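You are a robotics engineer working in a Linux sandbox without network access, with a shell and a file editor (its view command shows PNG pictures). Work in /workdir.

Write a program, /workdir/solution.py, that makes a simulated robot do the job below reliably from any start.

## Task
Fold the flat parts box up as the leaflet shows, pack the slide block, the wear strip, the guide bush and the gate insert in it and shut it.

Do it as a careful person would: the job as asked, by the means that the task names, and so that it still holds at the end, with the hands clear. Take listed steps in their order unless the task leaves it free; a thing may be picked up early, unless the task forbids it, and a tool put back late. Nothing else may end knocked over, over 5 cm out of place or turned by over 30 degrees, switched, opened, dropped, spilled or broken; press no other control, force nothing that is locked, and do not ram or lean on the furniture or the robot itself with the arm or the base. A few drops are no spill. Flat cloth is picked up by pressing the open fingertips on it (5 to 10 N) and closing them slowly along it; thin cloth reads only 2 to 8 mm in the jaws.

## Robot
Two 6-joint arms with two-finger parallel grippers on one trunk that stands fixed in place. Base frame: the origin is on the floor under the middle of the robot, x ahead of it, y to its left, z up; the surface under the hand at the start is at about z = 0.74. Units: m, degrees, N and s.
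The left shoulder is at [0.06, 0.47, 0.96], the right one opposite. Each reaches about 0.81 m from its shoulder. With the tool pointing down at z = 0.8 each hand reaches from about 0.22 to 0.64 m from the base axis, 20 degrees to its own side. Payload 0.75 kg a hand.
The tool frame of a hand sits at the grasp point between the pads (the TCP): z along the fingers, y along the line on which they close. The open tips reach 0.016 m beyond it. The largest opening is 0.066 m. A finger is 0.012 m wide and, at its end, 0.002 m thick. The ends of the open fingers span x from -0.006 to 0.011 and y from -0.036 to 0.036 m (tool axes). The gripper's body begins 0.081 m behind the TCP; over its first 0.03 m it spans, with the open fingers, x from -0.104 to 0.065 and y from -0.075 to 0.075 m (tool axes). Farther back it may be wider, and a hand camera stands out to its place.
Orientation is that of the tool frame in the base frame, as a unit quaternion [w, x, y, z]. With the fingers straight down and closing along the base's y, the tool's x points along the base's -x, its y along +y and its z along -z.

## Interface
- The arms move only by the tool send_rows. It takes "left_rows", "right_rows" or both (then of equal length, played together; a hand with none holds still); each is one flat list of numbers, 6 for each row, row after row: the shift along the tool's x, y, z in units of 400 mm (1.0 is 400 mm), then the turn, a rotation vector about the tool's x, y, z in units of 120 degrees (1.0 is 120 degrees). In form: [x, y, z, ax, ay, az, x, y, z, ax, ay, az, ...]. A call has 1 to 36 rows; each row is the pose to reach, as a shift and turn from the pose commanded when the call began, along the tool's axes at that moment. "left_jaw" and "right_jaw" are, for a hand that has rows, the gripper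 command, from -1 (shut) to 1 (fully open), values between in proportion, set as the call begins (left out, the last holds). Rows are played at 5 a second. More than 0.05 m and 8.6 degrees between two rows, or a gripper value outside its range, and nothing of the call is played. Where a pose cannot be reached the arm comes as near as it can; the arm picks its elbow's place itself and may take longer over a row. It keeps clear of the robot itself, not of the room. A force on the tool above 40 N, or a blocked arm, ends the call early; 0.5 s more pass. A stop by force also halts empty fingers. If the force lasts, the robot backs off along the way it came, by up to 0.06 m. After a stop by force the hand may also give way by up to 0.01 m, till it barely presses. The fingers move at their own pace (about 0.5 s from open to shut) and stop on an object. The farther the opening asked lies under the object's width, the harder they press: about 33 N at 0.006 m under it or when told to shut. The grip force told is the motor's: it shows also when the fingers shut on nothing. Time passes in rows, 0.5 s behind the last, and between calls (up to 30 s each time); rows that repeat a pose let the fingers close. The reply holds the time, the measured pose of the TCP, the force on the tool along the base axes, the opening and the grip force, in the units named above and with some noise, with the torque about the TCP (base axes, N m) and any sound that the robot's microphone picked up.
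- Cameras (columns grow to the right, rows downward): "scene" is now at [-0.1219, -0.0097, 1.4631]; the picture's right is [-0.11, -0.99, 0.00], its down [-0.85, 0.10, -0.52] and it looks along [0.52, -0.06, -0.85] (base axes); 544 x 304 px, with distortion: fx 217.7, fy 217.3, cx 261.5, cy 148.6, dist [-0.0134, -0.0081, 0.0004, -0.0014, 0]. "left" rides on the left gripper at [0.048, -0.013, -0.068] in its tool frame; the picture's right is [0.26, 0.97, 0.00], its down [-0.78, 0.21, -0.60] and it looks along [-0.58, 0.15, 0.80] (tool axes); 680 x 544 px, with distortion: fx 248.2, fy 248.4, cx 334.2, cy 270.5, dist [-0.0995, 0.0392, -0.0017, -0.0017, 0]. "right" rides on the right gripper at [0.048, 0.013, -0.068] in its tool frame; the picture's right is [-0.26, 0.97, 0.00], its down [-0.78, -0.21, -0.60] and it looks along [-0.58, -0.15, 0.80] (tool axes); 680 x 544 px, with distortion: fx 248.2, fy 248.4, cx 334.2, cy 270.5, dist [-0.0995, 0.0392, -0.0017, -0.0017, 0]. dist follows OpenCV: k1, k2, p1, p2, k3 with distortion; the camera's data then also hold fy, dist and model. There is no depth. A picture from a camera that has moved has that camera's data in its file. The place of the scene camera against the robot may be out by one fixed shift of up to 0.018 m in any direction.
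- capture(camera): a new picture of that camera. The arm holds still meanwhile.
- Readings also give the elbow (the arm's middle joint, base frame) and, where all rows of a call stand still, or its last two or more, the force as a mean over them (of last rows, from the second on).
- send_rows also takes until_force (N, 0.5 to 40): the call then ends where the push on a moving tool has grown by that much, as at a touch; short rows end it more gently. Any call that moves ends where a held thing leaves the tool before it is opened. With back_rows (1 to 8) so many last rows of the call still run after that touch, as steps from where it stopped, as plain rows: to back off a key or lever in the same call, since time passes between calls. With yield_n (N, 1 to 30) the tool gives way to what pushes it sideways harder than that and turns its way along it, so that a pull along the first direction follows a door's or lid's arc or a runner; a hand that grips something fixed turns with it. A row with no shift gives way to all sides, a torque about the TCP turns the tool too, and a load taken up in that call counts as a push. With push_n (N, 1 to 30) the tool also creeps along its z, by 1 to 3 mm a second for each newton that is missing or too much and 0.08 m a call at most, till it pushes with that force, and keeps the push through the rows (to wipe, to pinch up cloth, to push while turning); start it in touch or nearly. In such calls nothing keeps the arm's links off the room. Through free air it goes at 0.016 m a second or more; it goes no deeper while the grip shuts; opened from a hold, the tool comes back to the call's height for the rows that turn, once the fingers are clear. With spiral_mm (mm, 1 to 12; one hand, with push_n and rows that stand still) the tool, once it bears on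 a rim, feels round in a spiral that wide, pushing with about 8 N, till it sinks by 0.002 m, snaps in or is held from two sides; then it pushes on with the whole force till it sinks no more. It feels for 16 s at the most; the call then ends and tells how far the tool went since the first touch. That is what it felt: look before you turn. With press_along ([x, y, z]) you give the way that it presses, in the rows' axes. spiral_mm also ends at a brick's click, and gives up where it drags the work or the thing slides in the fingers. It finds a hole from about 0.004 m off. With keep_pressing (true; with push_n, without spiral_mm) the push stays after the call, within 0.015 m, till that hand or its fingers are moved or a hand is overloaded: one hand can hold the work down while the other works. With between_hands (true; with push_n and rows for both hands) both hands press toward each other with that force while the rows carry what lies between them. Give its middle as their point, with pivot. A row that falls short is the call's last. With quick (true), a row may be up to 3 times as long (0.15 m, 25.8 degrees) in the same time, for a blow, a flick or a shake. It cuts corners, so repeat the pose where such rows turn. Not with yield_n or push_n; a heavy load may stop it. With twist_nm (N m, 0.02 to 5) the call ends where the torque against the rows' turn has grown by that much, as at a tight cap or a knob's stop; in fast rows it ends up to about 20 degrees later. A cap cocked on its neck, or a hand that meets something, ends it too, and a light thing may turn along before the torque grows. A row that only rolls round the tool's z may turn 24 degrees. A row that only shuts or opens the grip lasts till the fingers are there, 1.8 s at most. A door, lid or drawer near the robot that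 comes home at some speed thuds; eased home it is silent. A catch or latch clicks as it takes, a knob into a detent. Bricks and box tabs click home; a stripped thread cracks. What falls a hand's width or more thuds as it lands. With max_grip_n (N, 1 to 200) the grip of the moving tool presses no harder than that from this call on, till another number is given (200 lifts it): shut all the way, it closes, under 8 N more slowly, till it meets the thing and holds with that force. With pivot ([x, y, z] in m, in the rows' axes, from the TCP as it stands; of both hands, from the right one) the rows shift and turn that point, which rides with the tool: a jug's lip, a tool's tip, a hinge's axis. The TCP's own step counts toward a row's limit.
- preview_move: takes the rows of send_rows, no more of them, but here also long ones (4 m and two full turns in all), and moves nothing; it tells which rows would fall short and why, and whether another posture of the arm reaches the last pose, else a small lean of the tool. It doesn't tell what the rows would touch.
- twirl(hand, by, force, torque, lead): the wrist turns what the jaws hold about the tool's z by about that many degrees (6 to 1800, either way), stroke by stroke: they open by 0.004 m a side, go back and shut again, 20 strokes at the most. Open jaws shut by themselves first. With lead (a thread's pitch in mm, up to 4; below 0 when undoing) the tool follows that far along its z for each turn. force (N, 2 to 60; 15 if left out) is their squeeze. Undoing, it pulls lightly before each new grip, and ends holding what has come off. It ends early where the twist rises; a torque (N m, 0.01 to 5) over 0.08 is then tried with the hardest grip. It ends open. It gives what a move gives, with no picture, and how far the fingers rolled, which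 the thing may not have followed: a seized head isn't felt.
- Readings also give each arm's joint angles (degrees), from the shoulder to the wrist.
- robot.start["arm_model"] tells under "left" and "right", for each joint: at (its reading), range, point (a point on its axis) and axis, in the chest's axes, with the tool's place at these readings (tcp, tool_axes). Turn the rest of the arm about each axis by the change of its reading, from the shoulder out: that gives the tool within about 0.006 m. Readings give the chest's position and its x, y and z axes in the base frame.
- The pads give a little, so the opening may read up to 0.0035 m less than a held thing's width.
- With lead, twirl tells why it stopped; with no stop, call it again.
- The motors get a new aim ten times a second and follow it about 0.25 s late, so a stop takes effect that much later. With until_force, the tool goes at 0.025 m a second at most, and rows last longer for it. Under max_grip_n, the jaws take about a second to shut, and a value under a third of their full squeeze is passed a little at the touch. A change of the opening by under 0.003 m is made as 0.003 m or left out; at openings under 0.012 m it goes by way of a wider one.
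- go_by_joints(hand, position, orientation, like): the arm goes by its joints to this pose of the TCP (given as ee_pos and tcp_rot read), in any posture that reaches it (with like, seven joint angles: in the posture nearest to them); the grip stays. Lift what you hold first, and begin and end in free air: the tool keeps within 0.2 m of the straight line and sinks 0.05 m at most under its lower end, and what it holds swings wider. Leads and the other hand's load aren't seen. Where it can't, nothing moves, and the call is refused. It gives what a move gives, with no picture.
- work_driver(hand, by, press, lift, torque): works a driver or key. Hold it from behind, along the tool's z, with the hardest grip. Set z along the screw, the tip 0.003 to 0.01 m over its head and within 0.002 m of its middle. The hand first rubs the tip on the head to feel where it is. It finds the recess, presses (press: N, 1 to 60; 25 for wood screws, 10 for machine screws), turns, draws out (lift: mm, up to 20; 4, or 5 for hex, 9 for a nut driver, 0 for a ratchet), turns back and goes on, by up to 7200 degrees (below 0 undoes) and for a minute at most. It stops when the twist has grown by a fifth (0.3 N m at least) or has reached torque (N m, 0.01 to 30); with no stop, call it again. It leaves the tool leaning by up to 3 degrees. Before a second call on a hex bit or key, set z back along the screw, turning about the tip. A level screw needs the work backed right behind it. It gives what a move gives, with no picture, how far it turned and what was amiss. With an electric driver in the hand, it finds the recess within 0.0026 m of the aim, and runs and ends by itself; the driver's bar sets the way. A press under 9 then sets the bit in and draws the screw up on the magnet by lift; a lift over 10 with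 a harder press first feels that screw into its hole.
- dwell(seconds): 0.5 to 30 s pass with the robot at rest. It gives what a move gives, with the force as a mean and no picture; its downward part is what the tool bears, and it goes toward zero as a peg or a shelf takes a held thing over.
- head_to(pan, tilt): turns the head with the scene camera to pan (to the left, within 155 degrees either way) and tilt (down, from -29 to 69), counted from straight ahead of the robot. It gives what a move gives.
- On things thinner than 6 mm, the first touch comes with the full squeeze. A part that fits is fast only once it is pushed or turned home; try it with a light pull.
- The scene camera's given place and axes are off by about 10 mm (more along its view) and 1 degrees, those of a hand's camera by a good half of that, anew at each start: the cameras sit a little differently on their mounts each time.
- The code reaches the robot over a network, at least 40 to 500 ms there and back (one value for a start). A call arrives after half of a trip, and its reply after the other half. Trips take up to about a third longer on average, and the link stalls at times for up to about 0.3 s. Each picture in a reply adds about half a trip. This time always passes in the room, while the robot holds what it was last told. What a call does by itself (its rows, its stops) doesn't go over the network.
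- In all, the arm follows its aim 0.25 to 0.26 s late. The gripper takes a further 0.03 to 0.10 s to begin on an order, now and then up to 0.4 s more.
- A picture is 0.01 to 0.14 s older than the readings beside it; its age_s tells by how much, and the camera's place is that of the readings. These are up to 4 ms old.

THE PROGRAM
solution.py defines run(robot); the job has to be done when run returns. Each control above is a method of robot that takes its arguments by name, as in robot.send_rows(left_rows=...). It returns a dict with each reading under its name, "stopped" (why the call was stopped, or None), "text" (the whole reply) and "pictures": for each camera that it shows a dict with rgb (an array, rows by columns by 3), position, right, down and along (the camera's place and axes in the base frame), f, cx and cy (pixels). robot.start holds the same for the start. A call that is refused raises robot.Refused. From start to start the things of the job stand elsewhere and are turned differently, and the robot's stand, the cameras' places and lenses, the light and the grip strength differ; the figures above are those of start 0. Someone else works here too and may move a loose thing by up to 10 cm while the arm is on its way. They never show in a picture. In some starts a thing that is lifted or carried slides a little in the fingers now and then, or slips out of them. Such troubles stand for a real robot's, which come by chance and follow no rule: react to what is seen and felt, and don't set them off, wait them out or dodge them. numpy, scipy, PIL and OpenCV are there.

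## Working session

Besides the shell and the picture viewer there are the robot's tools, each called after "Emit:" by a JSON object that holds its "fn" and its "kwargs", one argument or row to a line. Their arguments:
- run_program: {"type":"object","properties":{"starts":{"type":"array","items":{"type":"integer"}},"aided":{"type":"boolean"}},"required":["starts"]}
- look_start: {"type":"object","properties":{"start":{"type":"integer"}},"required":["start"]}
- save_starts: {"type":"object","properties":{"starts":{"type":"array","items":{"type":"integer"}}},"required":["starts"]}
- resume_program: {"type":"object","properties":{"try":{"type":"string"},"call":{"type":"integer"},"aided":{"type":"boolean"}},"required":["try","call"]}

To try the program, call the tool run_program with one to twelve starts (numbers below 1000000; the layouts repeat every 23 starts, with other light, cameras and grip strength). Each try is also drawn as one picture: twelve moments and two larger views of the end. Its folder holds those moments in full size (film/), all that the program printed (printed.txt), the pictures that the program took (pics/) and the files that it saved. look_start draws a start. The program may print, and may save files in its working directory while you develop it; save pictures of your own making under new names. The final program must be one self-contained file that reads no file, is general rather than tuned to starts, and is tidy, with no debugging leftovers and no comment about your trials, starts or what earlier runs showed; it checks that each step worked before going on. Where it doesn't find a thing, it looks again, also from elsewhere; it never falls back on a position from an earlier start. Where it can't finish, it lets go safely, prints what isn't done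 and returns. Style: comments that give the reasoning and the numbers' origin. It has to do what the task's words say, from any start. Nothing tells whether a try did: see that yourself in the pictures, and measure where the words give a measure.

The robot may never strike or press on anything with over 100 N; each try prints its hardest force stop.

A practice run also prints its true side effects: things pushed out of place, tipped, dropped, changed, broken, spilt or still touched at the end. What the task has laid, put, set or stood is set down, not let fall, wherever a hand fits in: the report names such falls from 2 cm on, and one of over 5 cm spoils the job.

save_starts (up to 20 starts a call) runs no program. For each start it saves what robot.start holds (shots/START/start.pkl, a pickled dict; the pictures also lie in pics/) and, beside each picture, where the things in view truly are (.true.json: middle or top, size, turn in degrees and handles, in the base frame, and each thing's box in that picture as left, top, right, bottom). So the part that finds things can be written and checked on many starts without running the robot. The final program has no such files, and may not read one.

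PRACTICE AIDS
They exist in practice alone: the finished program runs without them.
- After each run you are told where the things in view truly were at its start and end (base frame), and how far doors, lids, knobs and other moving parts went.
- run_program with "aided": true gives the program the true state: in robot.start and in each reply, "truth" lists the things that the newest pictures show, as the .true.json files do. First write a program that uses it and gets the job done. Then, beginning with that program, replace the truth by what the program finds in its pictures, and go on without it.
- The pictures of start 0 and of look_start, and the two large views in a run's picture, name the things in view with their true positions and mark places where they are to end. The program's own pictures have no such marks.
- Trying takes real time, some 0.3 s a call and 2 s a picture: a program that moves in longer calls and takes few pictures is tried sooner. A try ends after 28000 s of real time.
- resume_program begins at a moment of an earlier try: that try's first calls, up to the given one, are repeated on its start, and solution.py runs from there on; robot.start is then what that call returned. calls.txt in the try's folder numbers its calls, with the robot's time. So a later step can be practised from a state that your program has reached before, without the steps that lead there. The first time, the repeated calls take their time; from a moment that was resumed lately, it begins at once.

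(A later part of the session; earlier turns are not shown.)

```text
truly, at the start (base frame, m): flat parts box middle [0.422, -0.258, 0.741], turned -113.0 degrees; slide block middle [0.325, 0.043, 0.761], turned 69.0 degrees; flat parts box inside top [0.424, -0.258, 0.743], turned -113.0 degrees; wear strip middle [0.439, 0.098, 0.76], turned 69.0 degrees; guide bush middle [0.357, 0.129, 0.761], turned 69.0 degrees; gate insert middle [0.406, 0.012, 0.76], turned 69.0 degrees; flat parts box front wall middle [0.334, -0.221, 0.741], turned to -0.0 degrees (shut 90.0, open 0.0); flat parts box wall top middle [0.308, -0.21, 0.741], turned to -0.0 degrees (shut 90.0, open 0.0); flat parts box inner wall middle [0.283, -0.199, 0.741], turned to 0.0 degrees (shut 90.0, open 0.0); flat parts box left front ear middle [0.377, -0.113, 0.741], turned to -0.0 degrees (shut 90.0, open 0.0); flat parts box left side middle [0.467, -0.151, 0.741], turned to 0.0 degrees (shut 90.0, open 0.0); flat parts box right front ear middle [0.288, -0.327, 0.741], turned to -0.0 degrees (shut 90.0, open 0.0); grey kit board middle [0.389, 0.066, 0.746], turned 69.0 degrees; flat parts box right side middle [0.378, -0.365, 0.741], turned to 0.0 degrees (shut 90.0, open 0.0); flat parts box back wall middle [0.511, -0.295, 0.741], turned to -0.0 degrees (shut 90.0, open 0.0); flat parts box left back ear middle [0.555, -0.188, 0.741], turned to 0.0 degrees (shut 90.0, open 0.0)
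truly, at the end (base frame, m): flat parts box middle [0.346, -0.185, 0.741], turned -157.0 degrees; slide block middle [0.39, -0.195, 0.752], turned 22.0 degrees; flat parts box inside top [0.347, -0.187, 0.743], turned -157.0 degrees; wear strip middle [0.438, 0.049, 0.766], turned 157.0 degrees; guide bush middle [0.37, -0.147, 0.752], turned -27.0 degrees; gate insert middle [0.303, -0.151, 0.76], turned 22.0 degrees; flat parts box lid flap middle [0.37, -0.241, 0.923], turned to 35.7 degrees (shut 90.0, open 0.0); flat parts box right lid wing middle [0.293, -0.284, 0.844], turned to 88.7 degrees (shut 90.0, open 0.0); flat parts box lid middle [0.381, -0.267, 0.845], turned to 51.4 degrees (shut 90.0, open 0.0); flat parts box right back ear middle [0.315, -0.274, 0.766], turned to 87.6 degrees (shut 90.0, open 0.0); flat parts box left lid wing middle [0.454, -0.216, 0.844], turned to 88.6 degrees (shut 90.0, open 0.0); flat parts box back wall middle [0.38, -0.266, 0.761], turned to 50.6 degrees (shut 90.0, open 0.0); flat parts box right side middle [0.262, -0.221, 0.766], turned to 90.7 degrees (shut 90.0, open 0.0); flat parts box left back ear middle [0.432, -0.225, 0.766], turned to 87.6 degrees (shut 90.0, open 0.0); flat parts box wall top middle [0.32, -0.122, 0.791], turned to 80.3 degrees (shut 90.0, open 0.0); flat parts box inner wall middle [0.321, -0.126, 0.768], turned to 98.7 degrees (shut 90.0, open 0.0)
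truly, parts that move: flat parts box front wall turns from 90 (shut) to 0 (open) degrees: -0 at the start, -0.3 to 90.7 on the way, 89.5 at the end; flat parts box wall top turns from 90 (shut) to 0 (open) degrees: -0 at the start, -6.2 to 83.5 on the way, 80.3 at the end; flat parts box inner wall turns from 90 (shut) to 0 (open) degrees: 0 at the start, 0 to 138.9 on the way, 98.7 at the end; flat parts box left front ear turns from 90 (shut) to 0 (open) degrees: -0 at the start, -21 to 158 on the way, 89.6 at the end; flat parts box left side turns from 90 (shut) to 0 (open) degrees: 0 at the start, 0 to 146.4 on the way, 90.6 at the end; flat parts box right front ear turns from 90 (shut) to 0 (open) degrees: -0 at the start, -20.5 to 158 on the way, 89.6 at the end; flat parts box right side turns from 90 (shut) to 0 (open) degrees: 0 at the start, 0 to 146.5 on the way, 90.7 at the end; flat parts box back wall turns from 90 (shut) to 0 (open) degrees: -0 at the start, -1.4 to 90.5 on the way, 50.6 at the end
mishap: stopped in row 1 (right hand): the force on the tool passed its limit at 44 N (the readings are from after the stop); the commanded pose is now the measured one
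mishap: sabotage
mishap: sabotage
mishap: sabotage
letting go: the right hand cannot reach [ 0.4 -0.   0.9]
letting go: the right hand cannot reach [ 0.4 -0.   0.9]
letting go: the right hand cannot reach [ 0.4 -0.   0.9]
mishap: sabotage
mishap: sabotage
mishap: sabotage
mishap: the lid has come down on a wall
Stopped: the box cannot be made out. Not done: shut the lid.

start 121: the program ran to its end; ended at 2430 s after 1538 calls; force stops 1, the hardest at 40 N; side effects: rb gate was dropped, not set down; wear strip was let fall 4 cm into its place; gate insert was let fall 7 cm into its place; picture: runs/082_start121/film.png
truly, at the start (base frame, m): flat parts box middle [0.326, -0.175, 0.741], turned -97.0 degrees; slide block middle [0.417, 0.053, 0.761], turned 180.0 degrees; flat parts box inside top [0.328, -0.176, 0.743], turned -97.0 degrees; wear strip middle [0.325, 0.14, 0.76], turned 180.0 degrees; guide bush middle [0.325, 0.053, 0.761], turned 180.0 degrees; gate insert middle [0.417, 0.14, 0.76], turned 180.0 degrees; grey kit board middle [0.372, 0.105, 0.746], turned 180.0 degrees; flat parts box front wall middle [0.231, -0.164, 0.741], turned to -0.0 degrees (shut 90.0, open 0.0); flat parts box left side middle [0.34, -0.06, 0.741], turned to 0.0 degrees (shut 90.0, open 0.0); flat parts box wall top middle [0.203, -0.161, 0.741], turned to -0.0 degrees (shut 90.0, open 0.0); flat parts box back wall middle [0.422, -0.187, 0.741], turned to -0.0 degrees (shut 90.0, open 0.0); flat parts box right side middle [0.313, -0.291, 0.741], turned to 0.0 degrees (shut 90.0, open 0.0); flat parts box left front ear middle [0.244, -0.049, 0.741], turned to -0.0 degrees (shut 90.0, open 0.0); flat parts box inner wall middle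 [0.176, -0.157, 0.741], turned to -0.0 degrees (shut 90.0, open 0.0); flat parts box left back ear middle [0.435, -0.072, 0.741], turned to 0.0 degrees (shut 90.0, open 0.0); flat parts box right front ear middle [0.216, -0.279, 0.741], turned to -0.0 degrees (shut 90.0, open 0.0)
truly, at the end (base frame, m): flat parts box middle [0.356, -0.162, 0.741], turned -150.0 degrees; slide block middle [0.397, -0.161, 0.752], turned 121.0 degrees; flat parts box inside top [0.356, -0.164, 0.743], turned -150.0 degrees; wear strip middle [0.32, 0.034, 0.766], turned 161.0 degrees; guide bush middle [0.366, -0.109, 0.752], turned -166.0 degrees; gate insert middle [0.307, -0.145, 0.751], turned -151.0 degrees; flat parts box right back ear middle [0.335, -0.253, 0.765], turned to 89.5 degrees (shut 90.0, open 0.0); flat parts box right lid wing middle [0.282, -0.209, 0.771], turned to 89.6 degrees (shut 90.0, open 0.0); flat parts box back wall middle [0.392, -0.225, 0.766], turned to 87.5 degrees (shut 90.0, open 0.0); flat parts box right side middle [0.277, -0.208, 0.766], turned to 91.4 degrees (shut 90.0, open 0.0); flat parts box lid middle [0.359, -0.168, 0.79], turned to 93.3 degrees (shut 90.0, open 0.0); grey kit board middle [0.372, 0.105, 0.746], turned 180.0 degrees; flat parts box left back ear middle [0.445, -0.19, 0.765], turned to 89.5 degrees (shut 90.0, open 0.0); flat parts box wall top middle [0.321, -0.103, 0.791], turned to 80.0 degrees (shut 90.0, open 0.0); flat parts box lid flap middle [0.325, -0.11, 0.769], turned to 86.0 degrees (shut 90.0, open 0.0); flat parts box inner wall middle [0.323, -0.106, 0.768], turned to 99.4 degrees (shut 90.0, open 0.0)
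truly, parts that move: flat parts box front wall turns from 90 (shut) to 0 (open) degrees: -0 at the start, -1.4 to 90.7 on the way, 89.5 at the end; flat parts box left side turns from 90 (shut) to 0 (open) degrees: 0 at the start, 0 to 146.5 on the way, 91.5 at the end; flat parts box wall top turns from 90 (shut) to 0 (open) degrees: -0 at the start, -0 to 82.2 on the way, 80 at the end; flat parts box back wall turns from 90 (shut) to 0 (open) degrees: -0 at the start, -1.3 to 90.5 on the way, 87.5 at the end; flat parts box right side turns from 90 (shut) to 0 (open) degrees: 0 at the start, 0 to 148.6 on the way, 91.4 at the end; flat parts box left front ear turns from 90 (shut) to 0 (open) degrees: -0 at the start, -20.5 to 157.8 on the way, 89.9 at the end; flat parts box inner wall turns from 90 (shut) to 0 (open) degrees: -0 at the start, -0.6 to 138.4 on the way, 99.4 at the end; flat parts box left back ear turns from 90 (shut) to 0 (open) degrees: 0 at the start, -20.7 to 159.3 on the way, 89.5 at the end
mishap: stopped in row 8 (right hand): the held thing left the tool; the commanded pose is now the measured one
pressing again: stopped in row 4 (right hand): the force on the tool passed its limit at 40 N (the readings are from after the stop); the commanded pose is now the measured one
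mishap: sabotage
mishap: sabotage
mishap: the slide block is not where it was seen
mishap: the slide block is not where it was seen
mishap: sabotage
mishap: a finger has come down on something beside the wear strip
mishap: a finger has come down on something beside the wear strip
mishap: sabotage
mishap: sabotage
mishap: the guide bush is not where it was seen
mishap: the guide bush is not where it was seen
mishap: sabotage
mishap: sabotage
mishap: the lid has come down on a wall
mishap: the lid has come down on a wall
mishap: the lid has come down on a wall
mishap: the lid has come down on a wall
The box is folded, packed and shut.

start 122: the program ran to its end; ended at 2199 s after 1256 calls; force stops 3, the hardest at 44 N; side effects: rb slide was dropped, not set down; rb bush was dropped, not set down; guide bush was let fall 6 cm into its place; picture: runs/082_start122/film.png
truly, at the start (base frame, m): flat parts box middle [0.357, -0.249, 0.741], turned 162.0 degrees; slide block middle [0.431, 0.041, 0.761], turned 107.0 degrees; flat parts box inside top [0.357, -0.25, 0.743], turned 162.0 degrees; wear strip middle [0.486, 0.154, 0.76], turned 107.0 degrees; guide bush middle [0.403, 0.128, 0.761], turned 107.0 degrees; gate insert middle [0.514, 0.066, 0.76], turned 107.0 degrees; flat parts box front wall middle [0.388, -0.158, 0.741], turned to -0.0 degrees (shut 90.0, open 0.0); flat parts box wall top middle [0.397, -0.131, 0.741], turned to -0.0 degrees (shut 90.0, open 0.0); flat parts box inner wall middle [0.405, -0.105, 0.741], turned to -0.0 degrees (shut 90.0, open 0.0); flat parts box right front ear middle [0.278, -0.12, 0.741], turned to -0.0 degrees (shut 90.0, open 0.0); flat parts box left front ear middle [0.498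, -0.193, 0.741], turned to -0.0 degrees (shut 90.0, open 0.0); flat parts box right side middle [0.247, -0.212, 0.741], turned to 0.0 degrees (shut 90.0, open 0.0); flat parts box left side middle [0.467, -0.286, 0.741], turned to 0.0 degrees (shut 90.0, open 0.0); flat parts box back wall middle [0.327, -0.34, 0.741], turned to -0.0 degrees (shut 90.0, open 0.0); flat parts box right back ear middle [0.217, -0.303, 0.741], turned to 0.0 degrees (shut 90.0, open 0.0); flat parts box left back ear middle [0.437, -0.376, 0.741], turned to 0.0 degrees (shut 90.0, open 0.0)
truly, at the end (base frame, m): flat parts box middle [0.292, -0.039, 0.741], turned -156.0 degrees; slide block middle [0.427, -0.022, 0.757], turned 17.0 degrees; flat parts box inside top [0.293, -0.04, 0.743], turned -156.0 degrees; wear strip middle [0.271, -0.078, 0.751], turned 115.0 degrees; guide bush middle [0.337, 0.072, 0.757], turned -155.0 degrees; gate insert middle [0.429, -0.065, 0.757], turned 108.0 degrees; flat parts box lid flap middle [0.32, -0.1, 0.923], turned to 44.9 degrees (shut 90.0, open 0.0); flat parts box right lid wing middle [0.244, -0.142, 0.846], turned to 91.1 degrees (shut 90.0, open 0.0); flat parts box lid middle [0.331, -0.123, 0.845], turned to 47.8 degrees (shut 90.0, open 0.0); flat parts box wall top middle [0.264, 0.024, 0.791], turned to 81.0 degrees (shut 90.0, open 0.0); flat parts box right back ear middle [0.262, -0.129, 0.766], turned to 86.2 degrees (shut 90.0, open 0.0); grey kit board middle [0.467, 0.099, 0.746], turned 107.0 degrees; flat parts box left lid wing middle [0.402, -0.071, 0.846], turned to 89.9 degrees (shut 90.0, open 0.0); flat parts box front wall middle [0.263, 0.027, 0.766], turned to 89.5 degrees (shut 90.0, open 0.0); flat parts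 box back wall middle [0.328, -0.118, 0.761], turned to 50.6 degrees (shut 90.0, open 0.0); flat parts box inner wall middle [0.266, 0.021, 0.767], turned to 98.1 degrees (shut 90.0, open 0.0)
truly, parts that move: flat parts box front wall turns from 90 (shut) to 0 (open) degrees: -0 at the start, -1 to 90.7 on the way, 89.5 at the end; flat parts box wall top turns from 90 (shut) to 0 (open) degrees: -0 at the start, -8.1 to 83.4 on the way, 81 at the end; flat parts box inner wall turns from 90 (shut) to 0 (open) degrees: -0 at the start, -0.1 to 136.7 on the way, 98.1 at the end; flat parts box right front ear turns from 90 (shut) to 0 (open) degrees: -0 at the start, -21.8 to 157 on the way, 89.6 at the end; flat parts box left front ear turns from 90 (shut) to 0 (open) degrees: -0 at the start, -20.6 to 159.6 on the way, 89.6 at the end; flat parts box right side turns from 90 (shut) to 0 (open) degrees: 0 at the start, 0 to 147 on the way, 89 at the end; flat parts box left side turns from 90 (shut) to 0 (open) degrees: 0 at the start, 0 to 146.7 on the way, 89 at the end; flat parts box back wall turns from 90 (shut) to 0 (open) degrees: -0 at the start, -1.3 to 90.5 on the way, 50.6 at the end
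mishap: stopped in row 1 (right hand): the force on the tool passed its limit at 44 N (the readings are from after the stop); the commanded pose is now the measured one
mishap: stopped in row 9 (right hand): the force on the tool passed its limit at 40 N (the readings are from after the stop); the commanded pose is now the measured one
mishap: sabotage
mishap: sabotage
mishap: sabotage
mishap: sabotage
mishap: sabotage
mishap: sabotage
mishap: sabotage
Stopped: the box cannot be made out. Not done: shut the lid.

start 123: the program ran to its end; ended at 1831 s after 1131 calls; force stops 1, the hardest at 45 N; side effects: rb wear was dropped, not set down; rb gate was dropped, not set down; slide block was let fall 4 cm into its place; wear strip was let fall 6 cm into its place; gate insert was let fall 6 cm into its place; picture: runs/082_start123/film.png
truly, at the start (base frame, m): flat parts box middle [0.445, -0.307, 0.741], turned -167.0 degrees; slide block middle [0.335, 0.089, 0.761], turned 17.0 degrees; flat parts box inside top [0.446, -0.308, 0.743], turned -167.0 degrees; wear strip middle [0.448, 0.032, 0.76], turned 17.0 degrees; guide bush middle [0.423, 0.115, 0.761], turned 17.0 degrees; gate insert middle [0.36, 0.006, 0.76], turned 17.0 degrees; flat parts box right side middle [0.332, -0.333, 0.741], turned to 0.0 degrees (shut 90.0, open 0.0); flat parts box right back ear middle [0.354, -0.426, 0.741], turned to 0.0 degrees (shut 90.0, open 0.0); flat parts box back wall middle [0.467, -0.401, 0.741], turned to -0.0 degrees (shut 90.0, open 0.0); flat parts box right front ear middle [0.31, -0.238, 0.741], turned to -0.0 degrees (shut 90.0, open 0.0); flat parts box front wall middle [0.423, -0.213, 0.741], turned to -0.0 degrees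 (shut 90.0, open 0.0); flat parts box wall top middle [0.417, -0.186, 0.741], turned to -0.0 degrees (shut 90.0, open 0.0); flat parts box right lid wing middle [0.386, -0.516, 0.741], turned to 0.0 degrees (shut 90.0, open 0.0); flat parts box lid middle [0.488, -0.489, 0.741], turned to 0.0 degrees (shut 90.0, open 0.0); flat parts box left side middle [0.558, -0.28, 0.741], turned to 0.0 degrees (shut 90.0, open 0.0); grey kit board middle [0.393, 0.052, 0.746], turned 17.0 degrees
truly, at the end (base frame, m): flat parts box middle [0.31, -0.174, 0.741], turned -168.0 degrees; slide block middle [0.347, -0.047, 0.768], turned -23.0 degrees; flat parts box inside top [0.311, -0.175, 0.743], turned -168.0 degrees; wear strip middle [0.283, -0.203, 0.751], turned -77.0 degrees; guide bush middle [0.376, 0.01, 0.761], turned -95.0 degrees; gate insert middle [0.258, -0.016, 0.757], turned 18.0 degrees; flat parts box lid flap middle [0.324, -0.235, 0.924], turned to 32.7 degrees (shut 90.0, open 0.0); flat parts box lid middle [0.329, -0.262, 0.845], turned to 50.7 degrees (shut 90.0, open 0.0); flat parts box right lid wing middle [0.24, -0.262, 0.844], turned to 89.3 degrees (shut 90.0, open 0.0); flat parts box left lid wing middle [0.41, -0.225, 0.844], turned to 91.7 degrees (shut 90.0, open 0.0); flat parts box back wall middle [0.329, -0.259, 0.761], turned to 50.6 degrees (shut 90.0, open 0.0); flat parts box right back ear middle [0.262, -0.256, 0.766], turned to 86.3 degrees (shut 90.0, open 0.0); flat parts box left back ear middle [0.388, -0.229, 0.766], turned to 86.3 degrees (shut 90.0, open 0.0); flat parts box right side middle [0.221, -0.193, 0.766], turned to 89.0 degrees (shut 90.0, open 0.0); flat parts box left side middle [0.4, -0.154, 0.766],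 turned to 89.0 degrees (shut 90.0, open 0.0); flat parts box wall top middle [0.296, -0.107, 0.791], turned to 79.8 degrees (shut 90.0, open 0.0)
truly, parts that move: flat parts box right side turns from 90 (shut) to 0 (open) degrees: 0 at the start, 0 to 148.3 on the way, 89 at the end; flat parts box right back ear turns from 90 (shut) to 0 (open) degrees: 0 at the start, -24.7 to 157.6 on the way, 86.3 at the end; flat parts box back wall turns from 90 (shut) to 0 (open) degrees: -0 at the start, -1.4 to 90.5 on the way, 50.6 at the end; flat parts box right front ear turns from 90 (shut) to 0 (open) degrees: -0 at the start, -24.5 to 154.4 on the way, 89.6 at the end; flat parts box front wall turns from 90 (shut) to 0 (open) degrees: -0 at the start, -0.7 to 90.6 on the way, 89.5 at the end; flat parts box wall top turns from 90 (shut) to 0 (open) degrees: -0 at the start, -0.8 to 81.9 on the way, 79.8 at the end; flat parts box right lid wing turns from 90 (shut) to 0 (open) degrees: 0 at the start, 0 to 162.4 on the way, 89.3 at the end; flat parts box lid turns from 90 (shut) to 0 (open) degrees: 0 at the start, -0.6 to 87.9 on the way, 50.7 at the end
mishap: stopped in row 1 (right hand): the force on the tool passed its limit at 45 N (the readings are from after the stop); the commanded pose is now the measured one
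mishap: sabotage
mishap: sabotage
mishap: sabotage
mishap: sabotage
mishap: sabotage
mishap: sabotage
mishap: sabotage
Stopped: the box cannot be made out. Not done: shut the lid.

start 124: the program ran to its end; ended at 2686 s after 1493 calls; force stops 2, the hardest at 44 N; side effects: rb slide was dropped, not set down; rb bush was dropped, not set down; rb gate was dropped, not set down; guide bush was let fall 8 cm into its place; gate insert was let fall 5 cm into its place; picture: runs/082_start124/film.png
truly, at the start (base frame, m): flat parts box middle [0.322, -0.237, 0.741], turned -104.0 degrees; slide block middle [0.408, 0.134, 0.761], turned 5.0 degrees; flat parts box inside top [0.324, -0.237, 0.743], turned -104.0 degrees; wear strip middle [0.507, 0.056, 0.76], turned 5.0 degrees; guide bush middle [0.499, 0.143, 0.761], turned 5.0 degrees; gate insert middle [0.416, 0.047, 0.76], turned 5.0 degrees; flat parts box back wall middle [0.415, -0.261, 0.741], turned to -0.0 degrees (shut 90.0, open 0.0); flat parts box left side middle [0.351, -0.124, 0.741], turned to 0.0 degrees (shut 90.0, open 0.0); grey kit board middle [0.457, 0.087, 0.746], turned 5.0 degrees; flat parts box front wall middle [0.229, -0.213, 0.741], turned to -0.0 degrees (shut 90.0, open 0.0); flat parts box left back ear middle [0.444, -0.148, 0.741], turned to 0.0 degrees (shut 90.0, open 0.0); flat parts box right side middle [0.293, -0.349, 0.741], turned to 0.0 degrees (shut 90.0, open 0.0); flat parts box wall top middle [0.202, -0.206, 0.741], turned to -0.0 degrees (shut 90.0, open 0.0); flat parts box right back ear middle [0.386, -0.373, 0.741], turned to 0.0 degrees (shut 90.0, open 0.0); flat parts box left front ear middle [0.257, -0.1, 0.741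], turned to -0.0 degrees (shut 90.0, open 0.0); flat parts box lid middle [0.504, -0.283, 0.741], turned to -0.0 degrees (shut 90.0, open 0.0)
truly, at the end (base frame, m): flat parts box middle [0.336, -0.144, 0.741], turned -148.0 degrees; slide block middle [0.39, 0.023, 0.761], turned -48.0 degrees; flat parts box inside top [0.337, -0.145, 0.743], turned -148.0 degrees; wear strip middle [0.318, -0.183, 0.751], turned -58.0 degrees; guide bush middle [0.341, -0.089, 0.752], turned -51.0 degrees; gate insert middle [0.383, -0.072, 0.76], turned 64.0 degrees; flat parts box lid flap middle [0.379, -0.214, 0.921], turned to 57.6 degrees (shut 90.0, open 0.0); flat parts box right lid wing middle [0.306, -0.261, 0.847], turned to 89.1 degrees (shut 90.0, open 0.0); flat parts box lid middle [0.39, -0.231, 0.845], turned to 43.4 degrees (shut 90.0, open 0.0); flat parts box right back ear middle [0.318, -0.236, 0.765], turned to 87.8 degrees (shut 90.0, open 0.0); flat parts box left lid wing middle [0.454, -0.169, 0.847], turned to 89.3 degrees (shut 90.0, open 0.0); flat parts box back wall middle [0.382, -0.219, 0.76], turned to 48.3 degrees (shut 90.0, open 0.0); flat parts box right side middle [0.258, -0.192, 0.766], turned to 91.0 degrees (shut 90.0, open 0.0); flat parts box left back ear middle [0.426, -0.169, 0.765], turned to 87.9 degrees (shut 90.0, open 0.0); grey kit board middle [0.457, 0.088, 0.746], turned 6.0 degrees; flat parts box wall top middle [0.299, -0.086, 0.791], turned to 78.7 degrees (shut 90.0, open 0.0)
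truly, parts that move: flat parts box back wall turns from 90 (shut) to 0 (open) degrees: -0 at the start, -1.3 to 90.5 on the way, 48.3 at the end; flat parts box left side turns from 90 (shut) to 0 (open) degrees: 0 at the start, 0 to 147.6 on the way, 91.1 at the end; flat parts box front wall turns from 90 (shut) to 0 (open) degrees: -0 at the start, -0.9 to 90.6 on the way, 89.5 at the end; flat parts box left back ear turns from 90 (shut) to 0 (open) degrees: 0 at the start, -23.2 to 159.3 on the way, 87.9 at the end; flat parts box right side turns from 90 (shut) to 0 (open) degrees: 0 at the start, 0 to 148.4 on the way, 91 at the end; flat parts box wall top turns from 90 (shut) to 0 (open) degrees: -0 at the start, -0.2 to 80.4 on the way, 78.7 at the end; flat parts box right back ear turns from 90 (shut) to 0 (open) degrees: 0 at the start, -25.1 to 156.9 on the way, 87.8 at the end; flat parts box left front ear turns from 90 (shut) to 0 (open) degrees: -0 at the start, -23 to 158.6 on the way, 89.6 at the end
mishap: stopped in row 1 (right hand): the force on the tool passed its limit at 44 N (the readings are from after the stop); the commanded pose is now the measured one
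mishap: stopped in row 3 (right hand): the force on the tool passed its limit at 40 N (the readings are from after the stop); the commanded pose is now the measured one
mishap: sabotage
mishap: sabotage
mishap: the slide block is not where it was seen
mishap: sabotage
mishap: sabotage
mishap: sabotage
mishap: the guide bush is not where it was seen
mishap: the guide bush is not where it was seen
mishap: sabotage
mishap: sabotage
mishap: the lid has come down on a wall
mishap: the lid has come down on a wall
mishap: the lid has come down on a wall
mishap: the lid has come down on a wall
mishap: the lid has come down on a wall
mishap: the lid has come down on a wall
mishap: the lid has come down on a wall
Stopped: the lid does not stay shut. Not done: shut the lid.
```

```bash
cd /workdir; for r in runs/082_*; do echo == $r; grep -E "DROP|tipped [0-9]|shove|PACK FAILED|   press " $r/log.txt | cut -c1-150 | sed 's/  */ /g; s/{.name.*centre.: //'; done
```

```text
== runs/082_start113
 DROP slide block row 7 of 11 from [-87.1 0.4 103. ] to [-144.8 -28. 17. ] tilt 163 [0.451, -0.014, 0.757]
 DROP slide block row 5 of 27 from [-123.2 -18.4 103. ] to [-123.6 -24.9 9. ] tilt 180 [0.433, -0.026, 0.749]
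 DROP wear strip row 6 of 17 from [-109.8 -105.7 103. ] to [-107.4 -104.7 26. ] tilt 90 [0.384, 0.04, 0.766]
PACK FAILED wear strip the left hand finds no place to look from [0.384, 0.04, 0.766], 'size': [0.054, 0.028, 0.016],
 shove [408.6 65.1 770. ] [-35. 0. -0.] merit 20.0
 press [ 0.3 -0.4 0.2]
 press [ 0.4 -0.1 -0.4]
 press [-0.2 0.4 -3.3]
 DROP guide bush row 0 of 9 from [-125.1 -136.2 99.5] to [-126.6 -139.5 21. ] tilt 0 [0.381, 0.078, 0.761]
 shove [378.4 78.1 770. ] [17.5 30.3 -0. ] merit 20.0
 press [0.5 0.1 0.1]
 press [0.5 0.5 0. ]
 press [-0.4 -0.1 -3.5]
 DROP guide bush row 5 of 10 from [-86.3 -84.4 103.3] to [-99.3 -98.2 37. ] tilt 0 [0.375, 0.029, 0.777]
 DROP gate insert row 11 of 18 from [-74.5 -57.1 103.3] to [-138.3 7.8 8. ] tilt 180 [0.455, -0.049, 0.748]
PACK FAILED gate insert the left hand finds no place to look from [0.455, -0.049, 0.748], 'size': [0.034, 0.034, 0.0
== runs/082_start114
 DROP slide block row 3 of 20 from [-215.7 -219.5 79.6] to [-227.4 -231.2 21. ] tilt 0 [0.454, 0.2, 0.761]
 DROP slide block row 13 of 18 from [-79.8 -35.6 103. ] to [-89.4 -49.5 61. ] tilt 4 [0.403, -0.022, 0.801]
PACK FAILED slide block the left hand finds no place to look from [0.403, -0.022, 0.801], 'size': [0.05, 0.032, 0.01
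 DROP wear strip row 1 of 16 from [-166.9 -147.8 95.1] to [-180.9 -158.4 20. ] tilt 0 [0.442, 0.114, 0.76]
 DROP wear strip row 3 of 18 from [-173.3 -160.6 90. ] to [-187.8 -171.9 20. ] tilt 0 [0.443, 0.129, 0.76]
 DROP guide bush row 0 of 15 from [-266.7 -172.8 80.3] to [-268.3 -174.8 21. ] tilt 0 [0.515, 0.165, 0.761]
 DROP guide bush row 1 of 15 from [-250.5 -165.1 80.3] to [-268.8 -175.7 21. ] tilt 0 [0.515, 0.166, 0.761]
 shove [508.1 168.5 770. ] [-17.5 -30.3 -0. ] merit 20.0
 press [ 0.1 -0.2 1. ]
 press [ 0.3 -0.5 0.4]
 press [-0.1 -0.5 -1.3]
 DROP gate insert row 12 of 16 from [ -4.9 -69.5 103.3] to [ -5.8 -124.9 8. ] tilt 180 [0.296, 0.012, 0.748]
PACK FAILED gate insert the left hand finds no place to look from [0.296, 0.012, 0.748], 'size': [0.034, 0.034, 0.01
== runs/082_start115
 DROP slide block row 9 of 21 from [-120.6 -70.4 102.6] to [-131.6 -73.9 9. ] tilt 0 [0.439, -0.033, 0.749]
 DROP slide block row 4 of 8 from [-77. -24.7 98.5] to [-66.5 -31.7 12. ] tilt 180 [0.393, -0.096, 0.752]
PACK FAILED slide block the box cannot be made out [0.417, -0.152, 0.753], 'size': [0.05, 0.032, 0.018], 'yaw': -67.
PACK FAILED wear strip the box cannot be made out [0.417, 0.172, 0.76], 'size': [0.054, 0.028, 0.016], 'yaw': 160.0, 
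PACK FAILED guide bush the left hand finds no place to look from [0.387, 0.091, 0.761], 'size': [0.036, 0.036, 0.018]
PACK FAILED gate insert the box cannot be made out [0.503, 0.14, 0.76], 'size': [0.034, 0.034, 0.017], 'yaw': 160.0,
== runs/082_start116
 DROP slide block row 11 of 17 from [-85.6 -55.3 103. ] to [-85.9 -42.7 61. ] tilt 3 [0.388, -0.022, 0.801]
PACK FAILED slide block the left hand finds no place to look from [0.388, -0.022, 0.801], 'size': [0.05, 0.032, 0.01
 DROP wear strip row 6 of 16 from [ -28.1 -134.1 101. ] to [ -33.1 -152.9 8. ] tilt 0 [0.294, 0.057, 0.748]
 DROP wear strip row 5 of 22 from [ -16.5 -110.1 103.3] to [ -20.3 -117.4 8. ] tilt 0 [0.297, 0.019, 0.748]
 DROP guide bush row 8 of 10 from [-44.9 -41.3 103.3] to [-45.1 -12.4 12. ] tilt 180 [0.363, -0.066, 0.752]
 shove [380.5 -68.1 759.4] [ -6.1 -34.5 -0. ] merit 18.1
 press [-0.9 1.3 -3.3]
 press [-2.6 4.2 -8.2]
 DROP guide bush row 1 of 4 from [-34.8 5.8 103.2] to [-31.9 18.5 12. ] tilt 180 [0.375, -0.094, 0.752]
 DROP gate insert row 0 of 17 from [ -91.5 -301. 80.3] to [ -88.3 -302.8 20. ] tilt 0 [0.327, 0.233, 0.76]
 DROP gate insert row 9 of 17 from [ -19.9 -145.8 95.6] to [ -28.1 -154.4 17. ] tilt 32 [0.32, 0.073, 0.757]
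 shove [321.9 66.3 769. ] [-26.8 -22.5 0. ] merit 20.0
 press [ 0.8 1.9 -0.3]
 press [ 0.8 2.9 -2.1]
 press [ 0.6 3.4 -6.7]
PACK FAILED gate insert the left hand finds no place to look from [0.306, 0.059, 0.757], 'size': [0.034, 0.034, 0.01
== runs/082_start117
 DROP slide block row 12 of 17 from [-87.7 -33.1 103. ] to [-145.6 -62.1 9. ] tilt 180 [0.442, 0.018, 0.749]
 DROP slide block row 0 of 9 from [-144.8 -63.1 103. ] to [-130.9 -70.5 9. ] tilt 180 [0.425, 0.019, 0.749]
 DROP wear strip row 0 of 23 from [-231. -311.1 76.6] to [-236.1 -309.9 20. ] tilt 0 [0.377, 0.28, 0.76]
 DROP wear strip row 1 of 23 from [-219.4 -297. 76.6] to [-235.3 -308.5 20. ] tilt 0 [0.377, 0.279, 0.76]
 shove [373.6 277.4 768. ] [-32.9 -12. -0. ] merit 20.0
 press [ 0.2 1. -4.4]
 DROP guide bush row 2 of 14 from [-170.1 -198.2 80.3] to [-180.7 -213. 21. ] tilt 0 [0.376, 0.169, 0.761]
 DROP guide bush row 11 of 13 from [-47.3 -40.6 103.3] to [-59. -20.9 12. ] tilt 180 [0.364, -0.058, 0.752]
 DROP gate insert row 4 of 23 from [-254.1 -218.7 80.3] to [-267.4 -232.2 20. ] tilt 0 [0.442, 0.228, 0.76]
 DROP gate insert row 16 of 20 from [-12.9 -57.4 103.3] to [-72.1 -90.6 17. ] tilt 90 [0.341, 0.009, 0.757]
PACK FAILED gate insert the left hand finds no place to look from [0.341, 0.009, 0.757], 'size': [0.034, 0.034, 0.01
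== runs/082_start118
 DROP slide block row 5 of 18 from [-113.9 -198.3 80. ] to [-124.1 -209.4 33. ] tilt 32 [0.354, 0.139, 0.773]
PACK FAILED slide block the left hand finds no place to look from [0.354, 0.139, 0.773], 'size': [0.05, 0.032, 0.018
 DROP wear strip row 0 of 16 from [-175.1 -170. 85.8] to [-175.1 -173.6 20. ] tilt 0 [0.416, 0.128, 0.76]
 DROP wear strip row 4 of 16 from [-119. -119. 103.] to [-132.6 -133.7 20. ] tilt 0 [0.394, 0.074, 0.76]
 DROP guide bush row 13 of 17 from [-56.3 -77.6 103.3] to [ -64.4 -103.7 9. ] tilt 0 [0.345, 0.018, 0.749]
 DROP guide bush row 1 of 6 from [-58.5 -86.3 103.3] to [ -59.6 -104.8 9. ] tilt 0 [0.34, 0.017, 0.749]
 DROP gate insert row 10 of 13 from [ 12.4 -57.1 103.3] to [ 5.4 -109.5 8. ] tilt 180 [0.279, -0.006, 0.748]
PACK FAILED gate insert the left hand finds no place to look from [0.279, -0.006, 0.748], 'size': [0.034, 0.034, 0.0
== runs/082_start119
 DROP slide block row 4 of 14 from [-133.1 -132.8 98.5] to [-139.5 -138.4 18. ] tilt 22 [0.415, 0.032, 0.758]
PACK FAILED slide block the left hand finds no place to look from [0.415, 0.032, 0.758], 'size': [0.05, 0.032, 0.018
 DROP wear strip row 15 of 21 from [-41.9 -34.4 103. ] to [-44.5 -4.3 11. ] tilt 180 [0.371, -0.077, 0.751]
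 DROP wear strip row 7 of 25 from [-20.2 4.8 103.3] to [-23.3 3.3 11. ] tilt 180 [0.355, -0.093, 0.751]
 DROP guide bush row 3 of 14 from [-149.7 -180.1 81.4] to [-162.2 -197. 21. ] tilt 0 [0.399, 0.147, 0.761]
 DROP guide bush row 8 of 12 from [-69.9 -71.4 103.3] to [ -80.3 -129.7 9. ] tilt 180 [0.353, 0.052, 0.749]
 DROP gate insert row 4 of 17 from [-181. -96. 89.5] to [-197.5 -104.8 20. ] tilt 0 [0.47, 0.078, 0.76]
 DROP gate insert row 10 of 14 from [-18.7 -43.1 103.3] to [-35.4 -37.8 38. ] tilt 90 [0.35, -0.05, 0.778]
PACK FAILED gate insert the left hand finds no place to look from [0.35, -0.05, 0.778], 'size': [0.034, 0.034, 0.017
== runs/082_start120
 DROP slide block row 4 of 21 from [ -54. -147.5 95.1] to [ -53. -156.2 21. ] tilt 0 [0.331, 0.009, 0.761]
 DROP slide block row 6 of 18 from [-47.6 -91.2 103.3] to [ -42.8 -104.2 15. ] tilt 12 [0.338, -0.043, 0.755]
 DROP wear strip row 8 of 33 from [-132.8 -137.8 92.2] to [-167.9 -157.4 26. ] tilt 90 [0.438, 0.049, 0.766]
PACK FAILED wear strip the left hand finds no place to look from [0.438, 0.049, 0.766], 'size': [0.054, 0.028, 0.016]
 DROP guide bush row 3 of 14 from [-101. -205.2 79.9] to [-105.7 -222. 21. ] tilt 0 [0.358, 0.089, 0.761]
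 DROP guide bush row 3 of 20 from [ -95.1 -192. 80.2] to [ -96.6 -199.7 21. ] tilt 0 [0.357, 0.065, 0.761]
 DROP gate insert row 17 of 22 from [ 4. -45.8 103.3] to [ 27.1 -45.4 20. ] tilt 90 [0.292, -0.122, 0.76]
PACK FAILED gate insert the left hand finds no place to look from [0.292, -0.122, 0.76], 'size': [0.034, 0.034, 0.01
== runs/082_start121
 DROP slide block row 5 of 13 from [-89.4 -96.4 99.6] to [ -98.1 -100.4 9. ] tilt 0 [0.401, -0.029, 0.749]
 DROP slide block row 3 of 9 from [-71.1 -59.6 100.6] to [ -68.6 -131.3 17. ] tilt 162 [0.363, -0.009, 0.757]
 shove [364.7 -11.7 759.4] [-32.9 -12. -0. ] merit 20.0
 press [ -1.8 3.6 -11.6]
 DROP wear strip row 6 of 16 from [ -45.6 -134.7 100.7] to [ -57.2 -149.6 38. ] tilt 0 [0.32, 0.04, 0.778]
PACK FAILED wear strip the left hand finds no place to look from [0.32, 0.033, 0.766], 'size': [0.054, 0.028, 0.016],
 DROP guide bush row 2 of 9 from [ -65.4 -132.6 101.4] to [ -86.9 -167.1 21. ] tilt 180 [0.34, 0.069, 0.761]
 DROP guide bush row 5 of 9 from [-54.1 -79.3 103.2] to [-60.3 -89.9 15. ] tilt 157 [0.348, -0.012, 0.755]
 shove [349.6 -11.7 759.4] [-35. 0. -0.] merit 19.5
 press [-0.8 2. -5.5]
 DROP gate insert row 10 of 16 from [-37.8 -85.8 103.2] to [-44.2 -95.1 8. ] tilt 0 [0.333, -0.016, 0.748]
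 DROP gate insert row 6 of 7 from [ 35. -26.4 103.2] to [ 23.4 -40.7 11. ] tilt 0 [0.295, -0.094, 0.751]
== runs/082_start122
 DROP slide block row 0 of 27 from [-151. -143.8 95.2] to [-148.5 -144.2 21. ] tilt 0 [0.427, 0.038, 0.761]
 DROP slide block row 8 of 27 from [-111.5 -91.6 103. ] to [-116.5 -92.8 20. ] tilt 25 [0.414, -0.021, 0.76]
PACK FAILED slide block the left hand finds no place to look from [0.414, -0.021, 0.76], 'size': [0.05, 0.032, 0.018
 DROP wear strip row 16 of 19 from [ 2.9 0.2 102.6] to [-12.1 -11.3 11. ] tilt 0 [0.338, -0.105, 0.751]
 DROP wear strip row 1 of 4 from [ 4.2 0.9 103.3] to [-10.4 -12.5 11. ] tilt 0 [0.335, -0.105, 0.751]
 DROP guide bush row 0 of 12 from [-167.2 -192.6 80.2] to [-172.3 -193.9 21. ] tilt 0 [0.404, 0.13, 0.761]
 DROP guide bush row 8 of 12 from [-71.7 -71.8 103.2] to [-84.6 -93.7 18. ] tilt 90 [0.368, 0.001, 0.758]
PACK FAILED guide bush the left hand finds no place to look from [0.368, 0.001, 0.758], 'size': [0.036, 0.036, 0.018]
 DROP gate insert row 8 of 16 from [-94.1 -55.8 103.2] to [-110.6 -8.6 17. ] tilt 90 [0.429, -0.065, 0.757]
PACK FAILED gate insert the left hand finds no place to look from [0.429, -0.065, 0.757], 'size': [0.034, 0.034, 0.0
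== runs/082_start123
 DROP slide block row 0 of 15 from [ -53.2 -236.7 80. ] to [ -46.3 -234.7 21. ] tilt 0 [0.333, 0.086, 0.761]
 DROP slide block row 7 of 15 from [ -42.4 -105.1 103. ] to [ -27.5 -102. 28. ] tilt 90 [0.349, -0.047, 0.768]
PACK FAILED slide block the left hand finds no place to look from [0.349, -0.047, 0.768], 'size': [0.05, 0.032, 0.01
 DROP wear strip row 5 of 15 from [-80. -91.5 103. ] to [ -89. -101.1 20. ] tilt 0 [0.41, -0.035, 0.76]
 DROP wear strip row 18 of 23 from [ 13. 1.8 103. ] to [14.1 5.1 11. ] tilt 0 [0.337, -0.164, 0.751]
 DROP guide bush row 11 of 14 from [-58.5 -58.9 102.9] to [-66.3 -85.7 58. ] tilt 16 [0.352, -0.058, 0.798]
PACK FAILED guide bush the left hand finds no place to look from [0.352, -0.058, 0.798], 'size': [0.036, 0.036, 0.018
 DROP gate insert row 1 of 10 from [ -78.8 -128.9 102. ] to [ -88.4 -143.8 20. ] tilt 0 [0.359, 0.004, 0.76]
 DROP gate insert row 5 of 10 from [-21. -76.2 103.2] to [ 15. -150.9 17. ] tilt 90 [0.258, -0.016, 0.757]
PACK FAILED gate insert the left hand finds no place to look from [0.258, -0.016, 0.757], 'size': [0.034, 0.034, 0.0
== runs/082_start124
 DROP slide block row 3 of 14 from [-161.4 -119.4 97.1] to [-168.4 -135.8 21. ] tilt 0 [0.394, 0.096, 0.761]
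 DROP slide block row 6 of 12 from [-96.8 -46.7 103. ] to [-129.8 -69. 28. ] tilt 146 [0.387, 0.02, 0.768]
PACK FAILED slide block the left hand finds no place to look from [0.387, 0.02, 0.768], 'size': [0.05, 0.032, 0.018]
 DROP wear strip row 5 of 17 from [-164.6 -25.8 95.7] to [-179.8 -33.7 20. ] tilt 0 [0.447, 0.009, 0.76]
 DROP wear strip row 10 of 13 from [ -0.8 15. 103. ] to [-15.9 7.6 11. ] tilt 0 [0.316, -0.098, 0.751]
 DROP guide bush row 13 of 15 from [-52.9 -32.6 103.3] to [-66.1 -44.5 12. ] tilt 0 [0.34, -0.029, 0.752]
 shove [347. -35. 759.4] [-17.5 -30.3 -0. ] merit 16.1
 press [-0.8 1.5 -2.9]
 press [-2. 2.9 -5.8]
 DROP guide bush row 1 of 7 from [-44.1 -22.7 103.3] to [-41.1 -32.1 12. ] tilt 0 [0.322, -0.051, 0.752]
 DROP gate insert row 8 of 12 from [-22.2 -35.3 103.2] to [-79.4 -20.7 20. ] tilt 90 [0.359, -0.037, 0.76]
PACK FAILED gate insert the left hand finds no place to look from [0.359, -0.037, 0.76], 'size': [0.034, 0.034, 0.01
```

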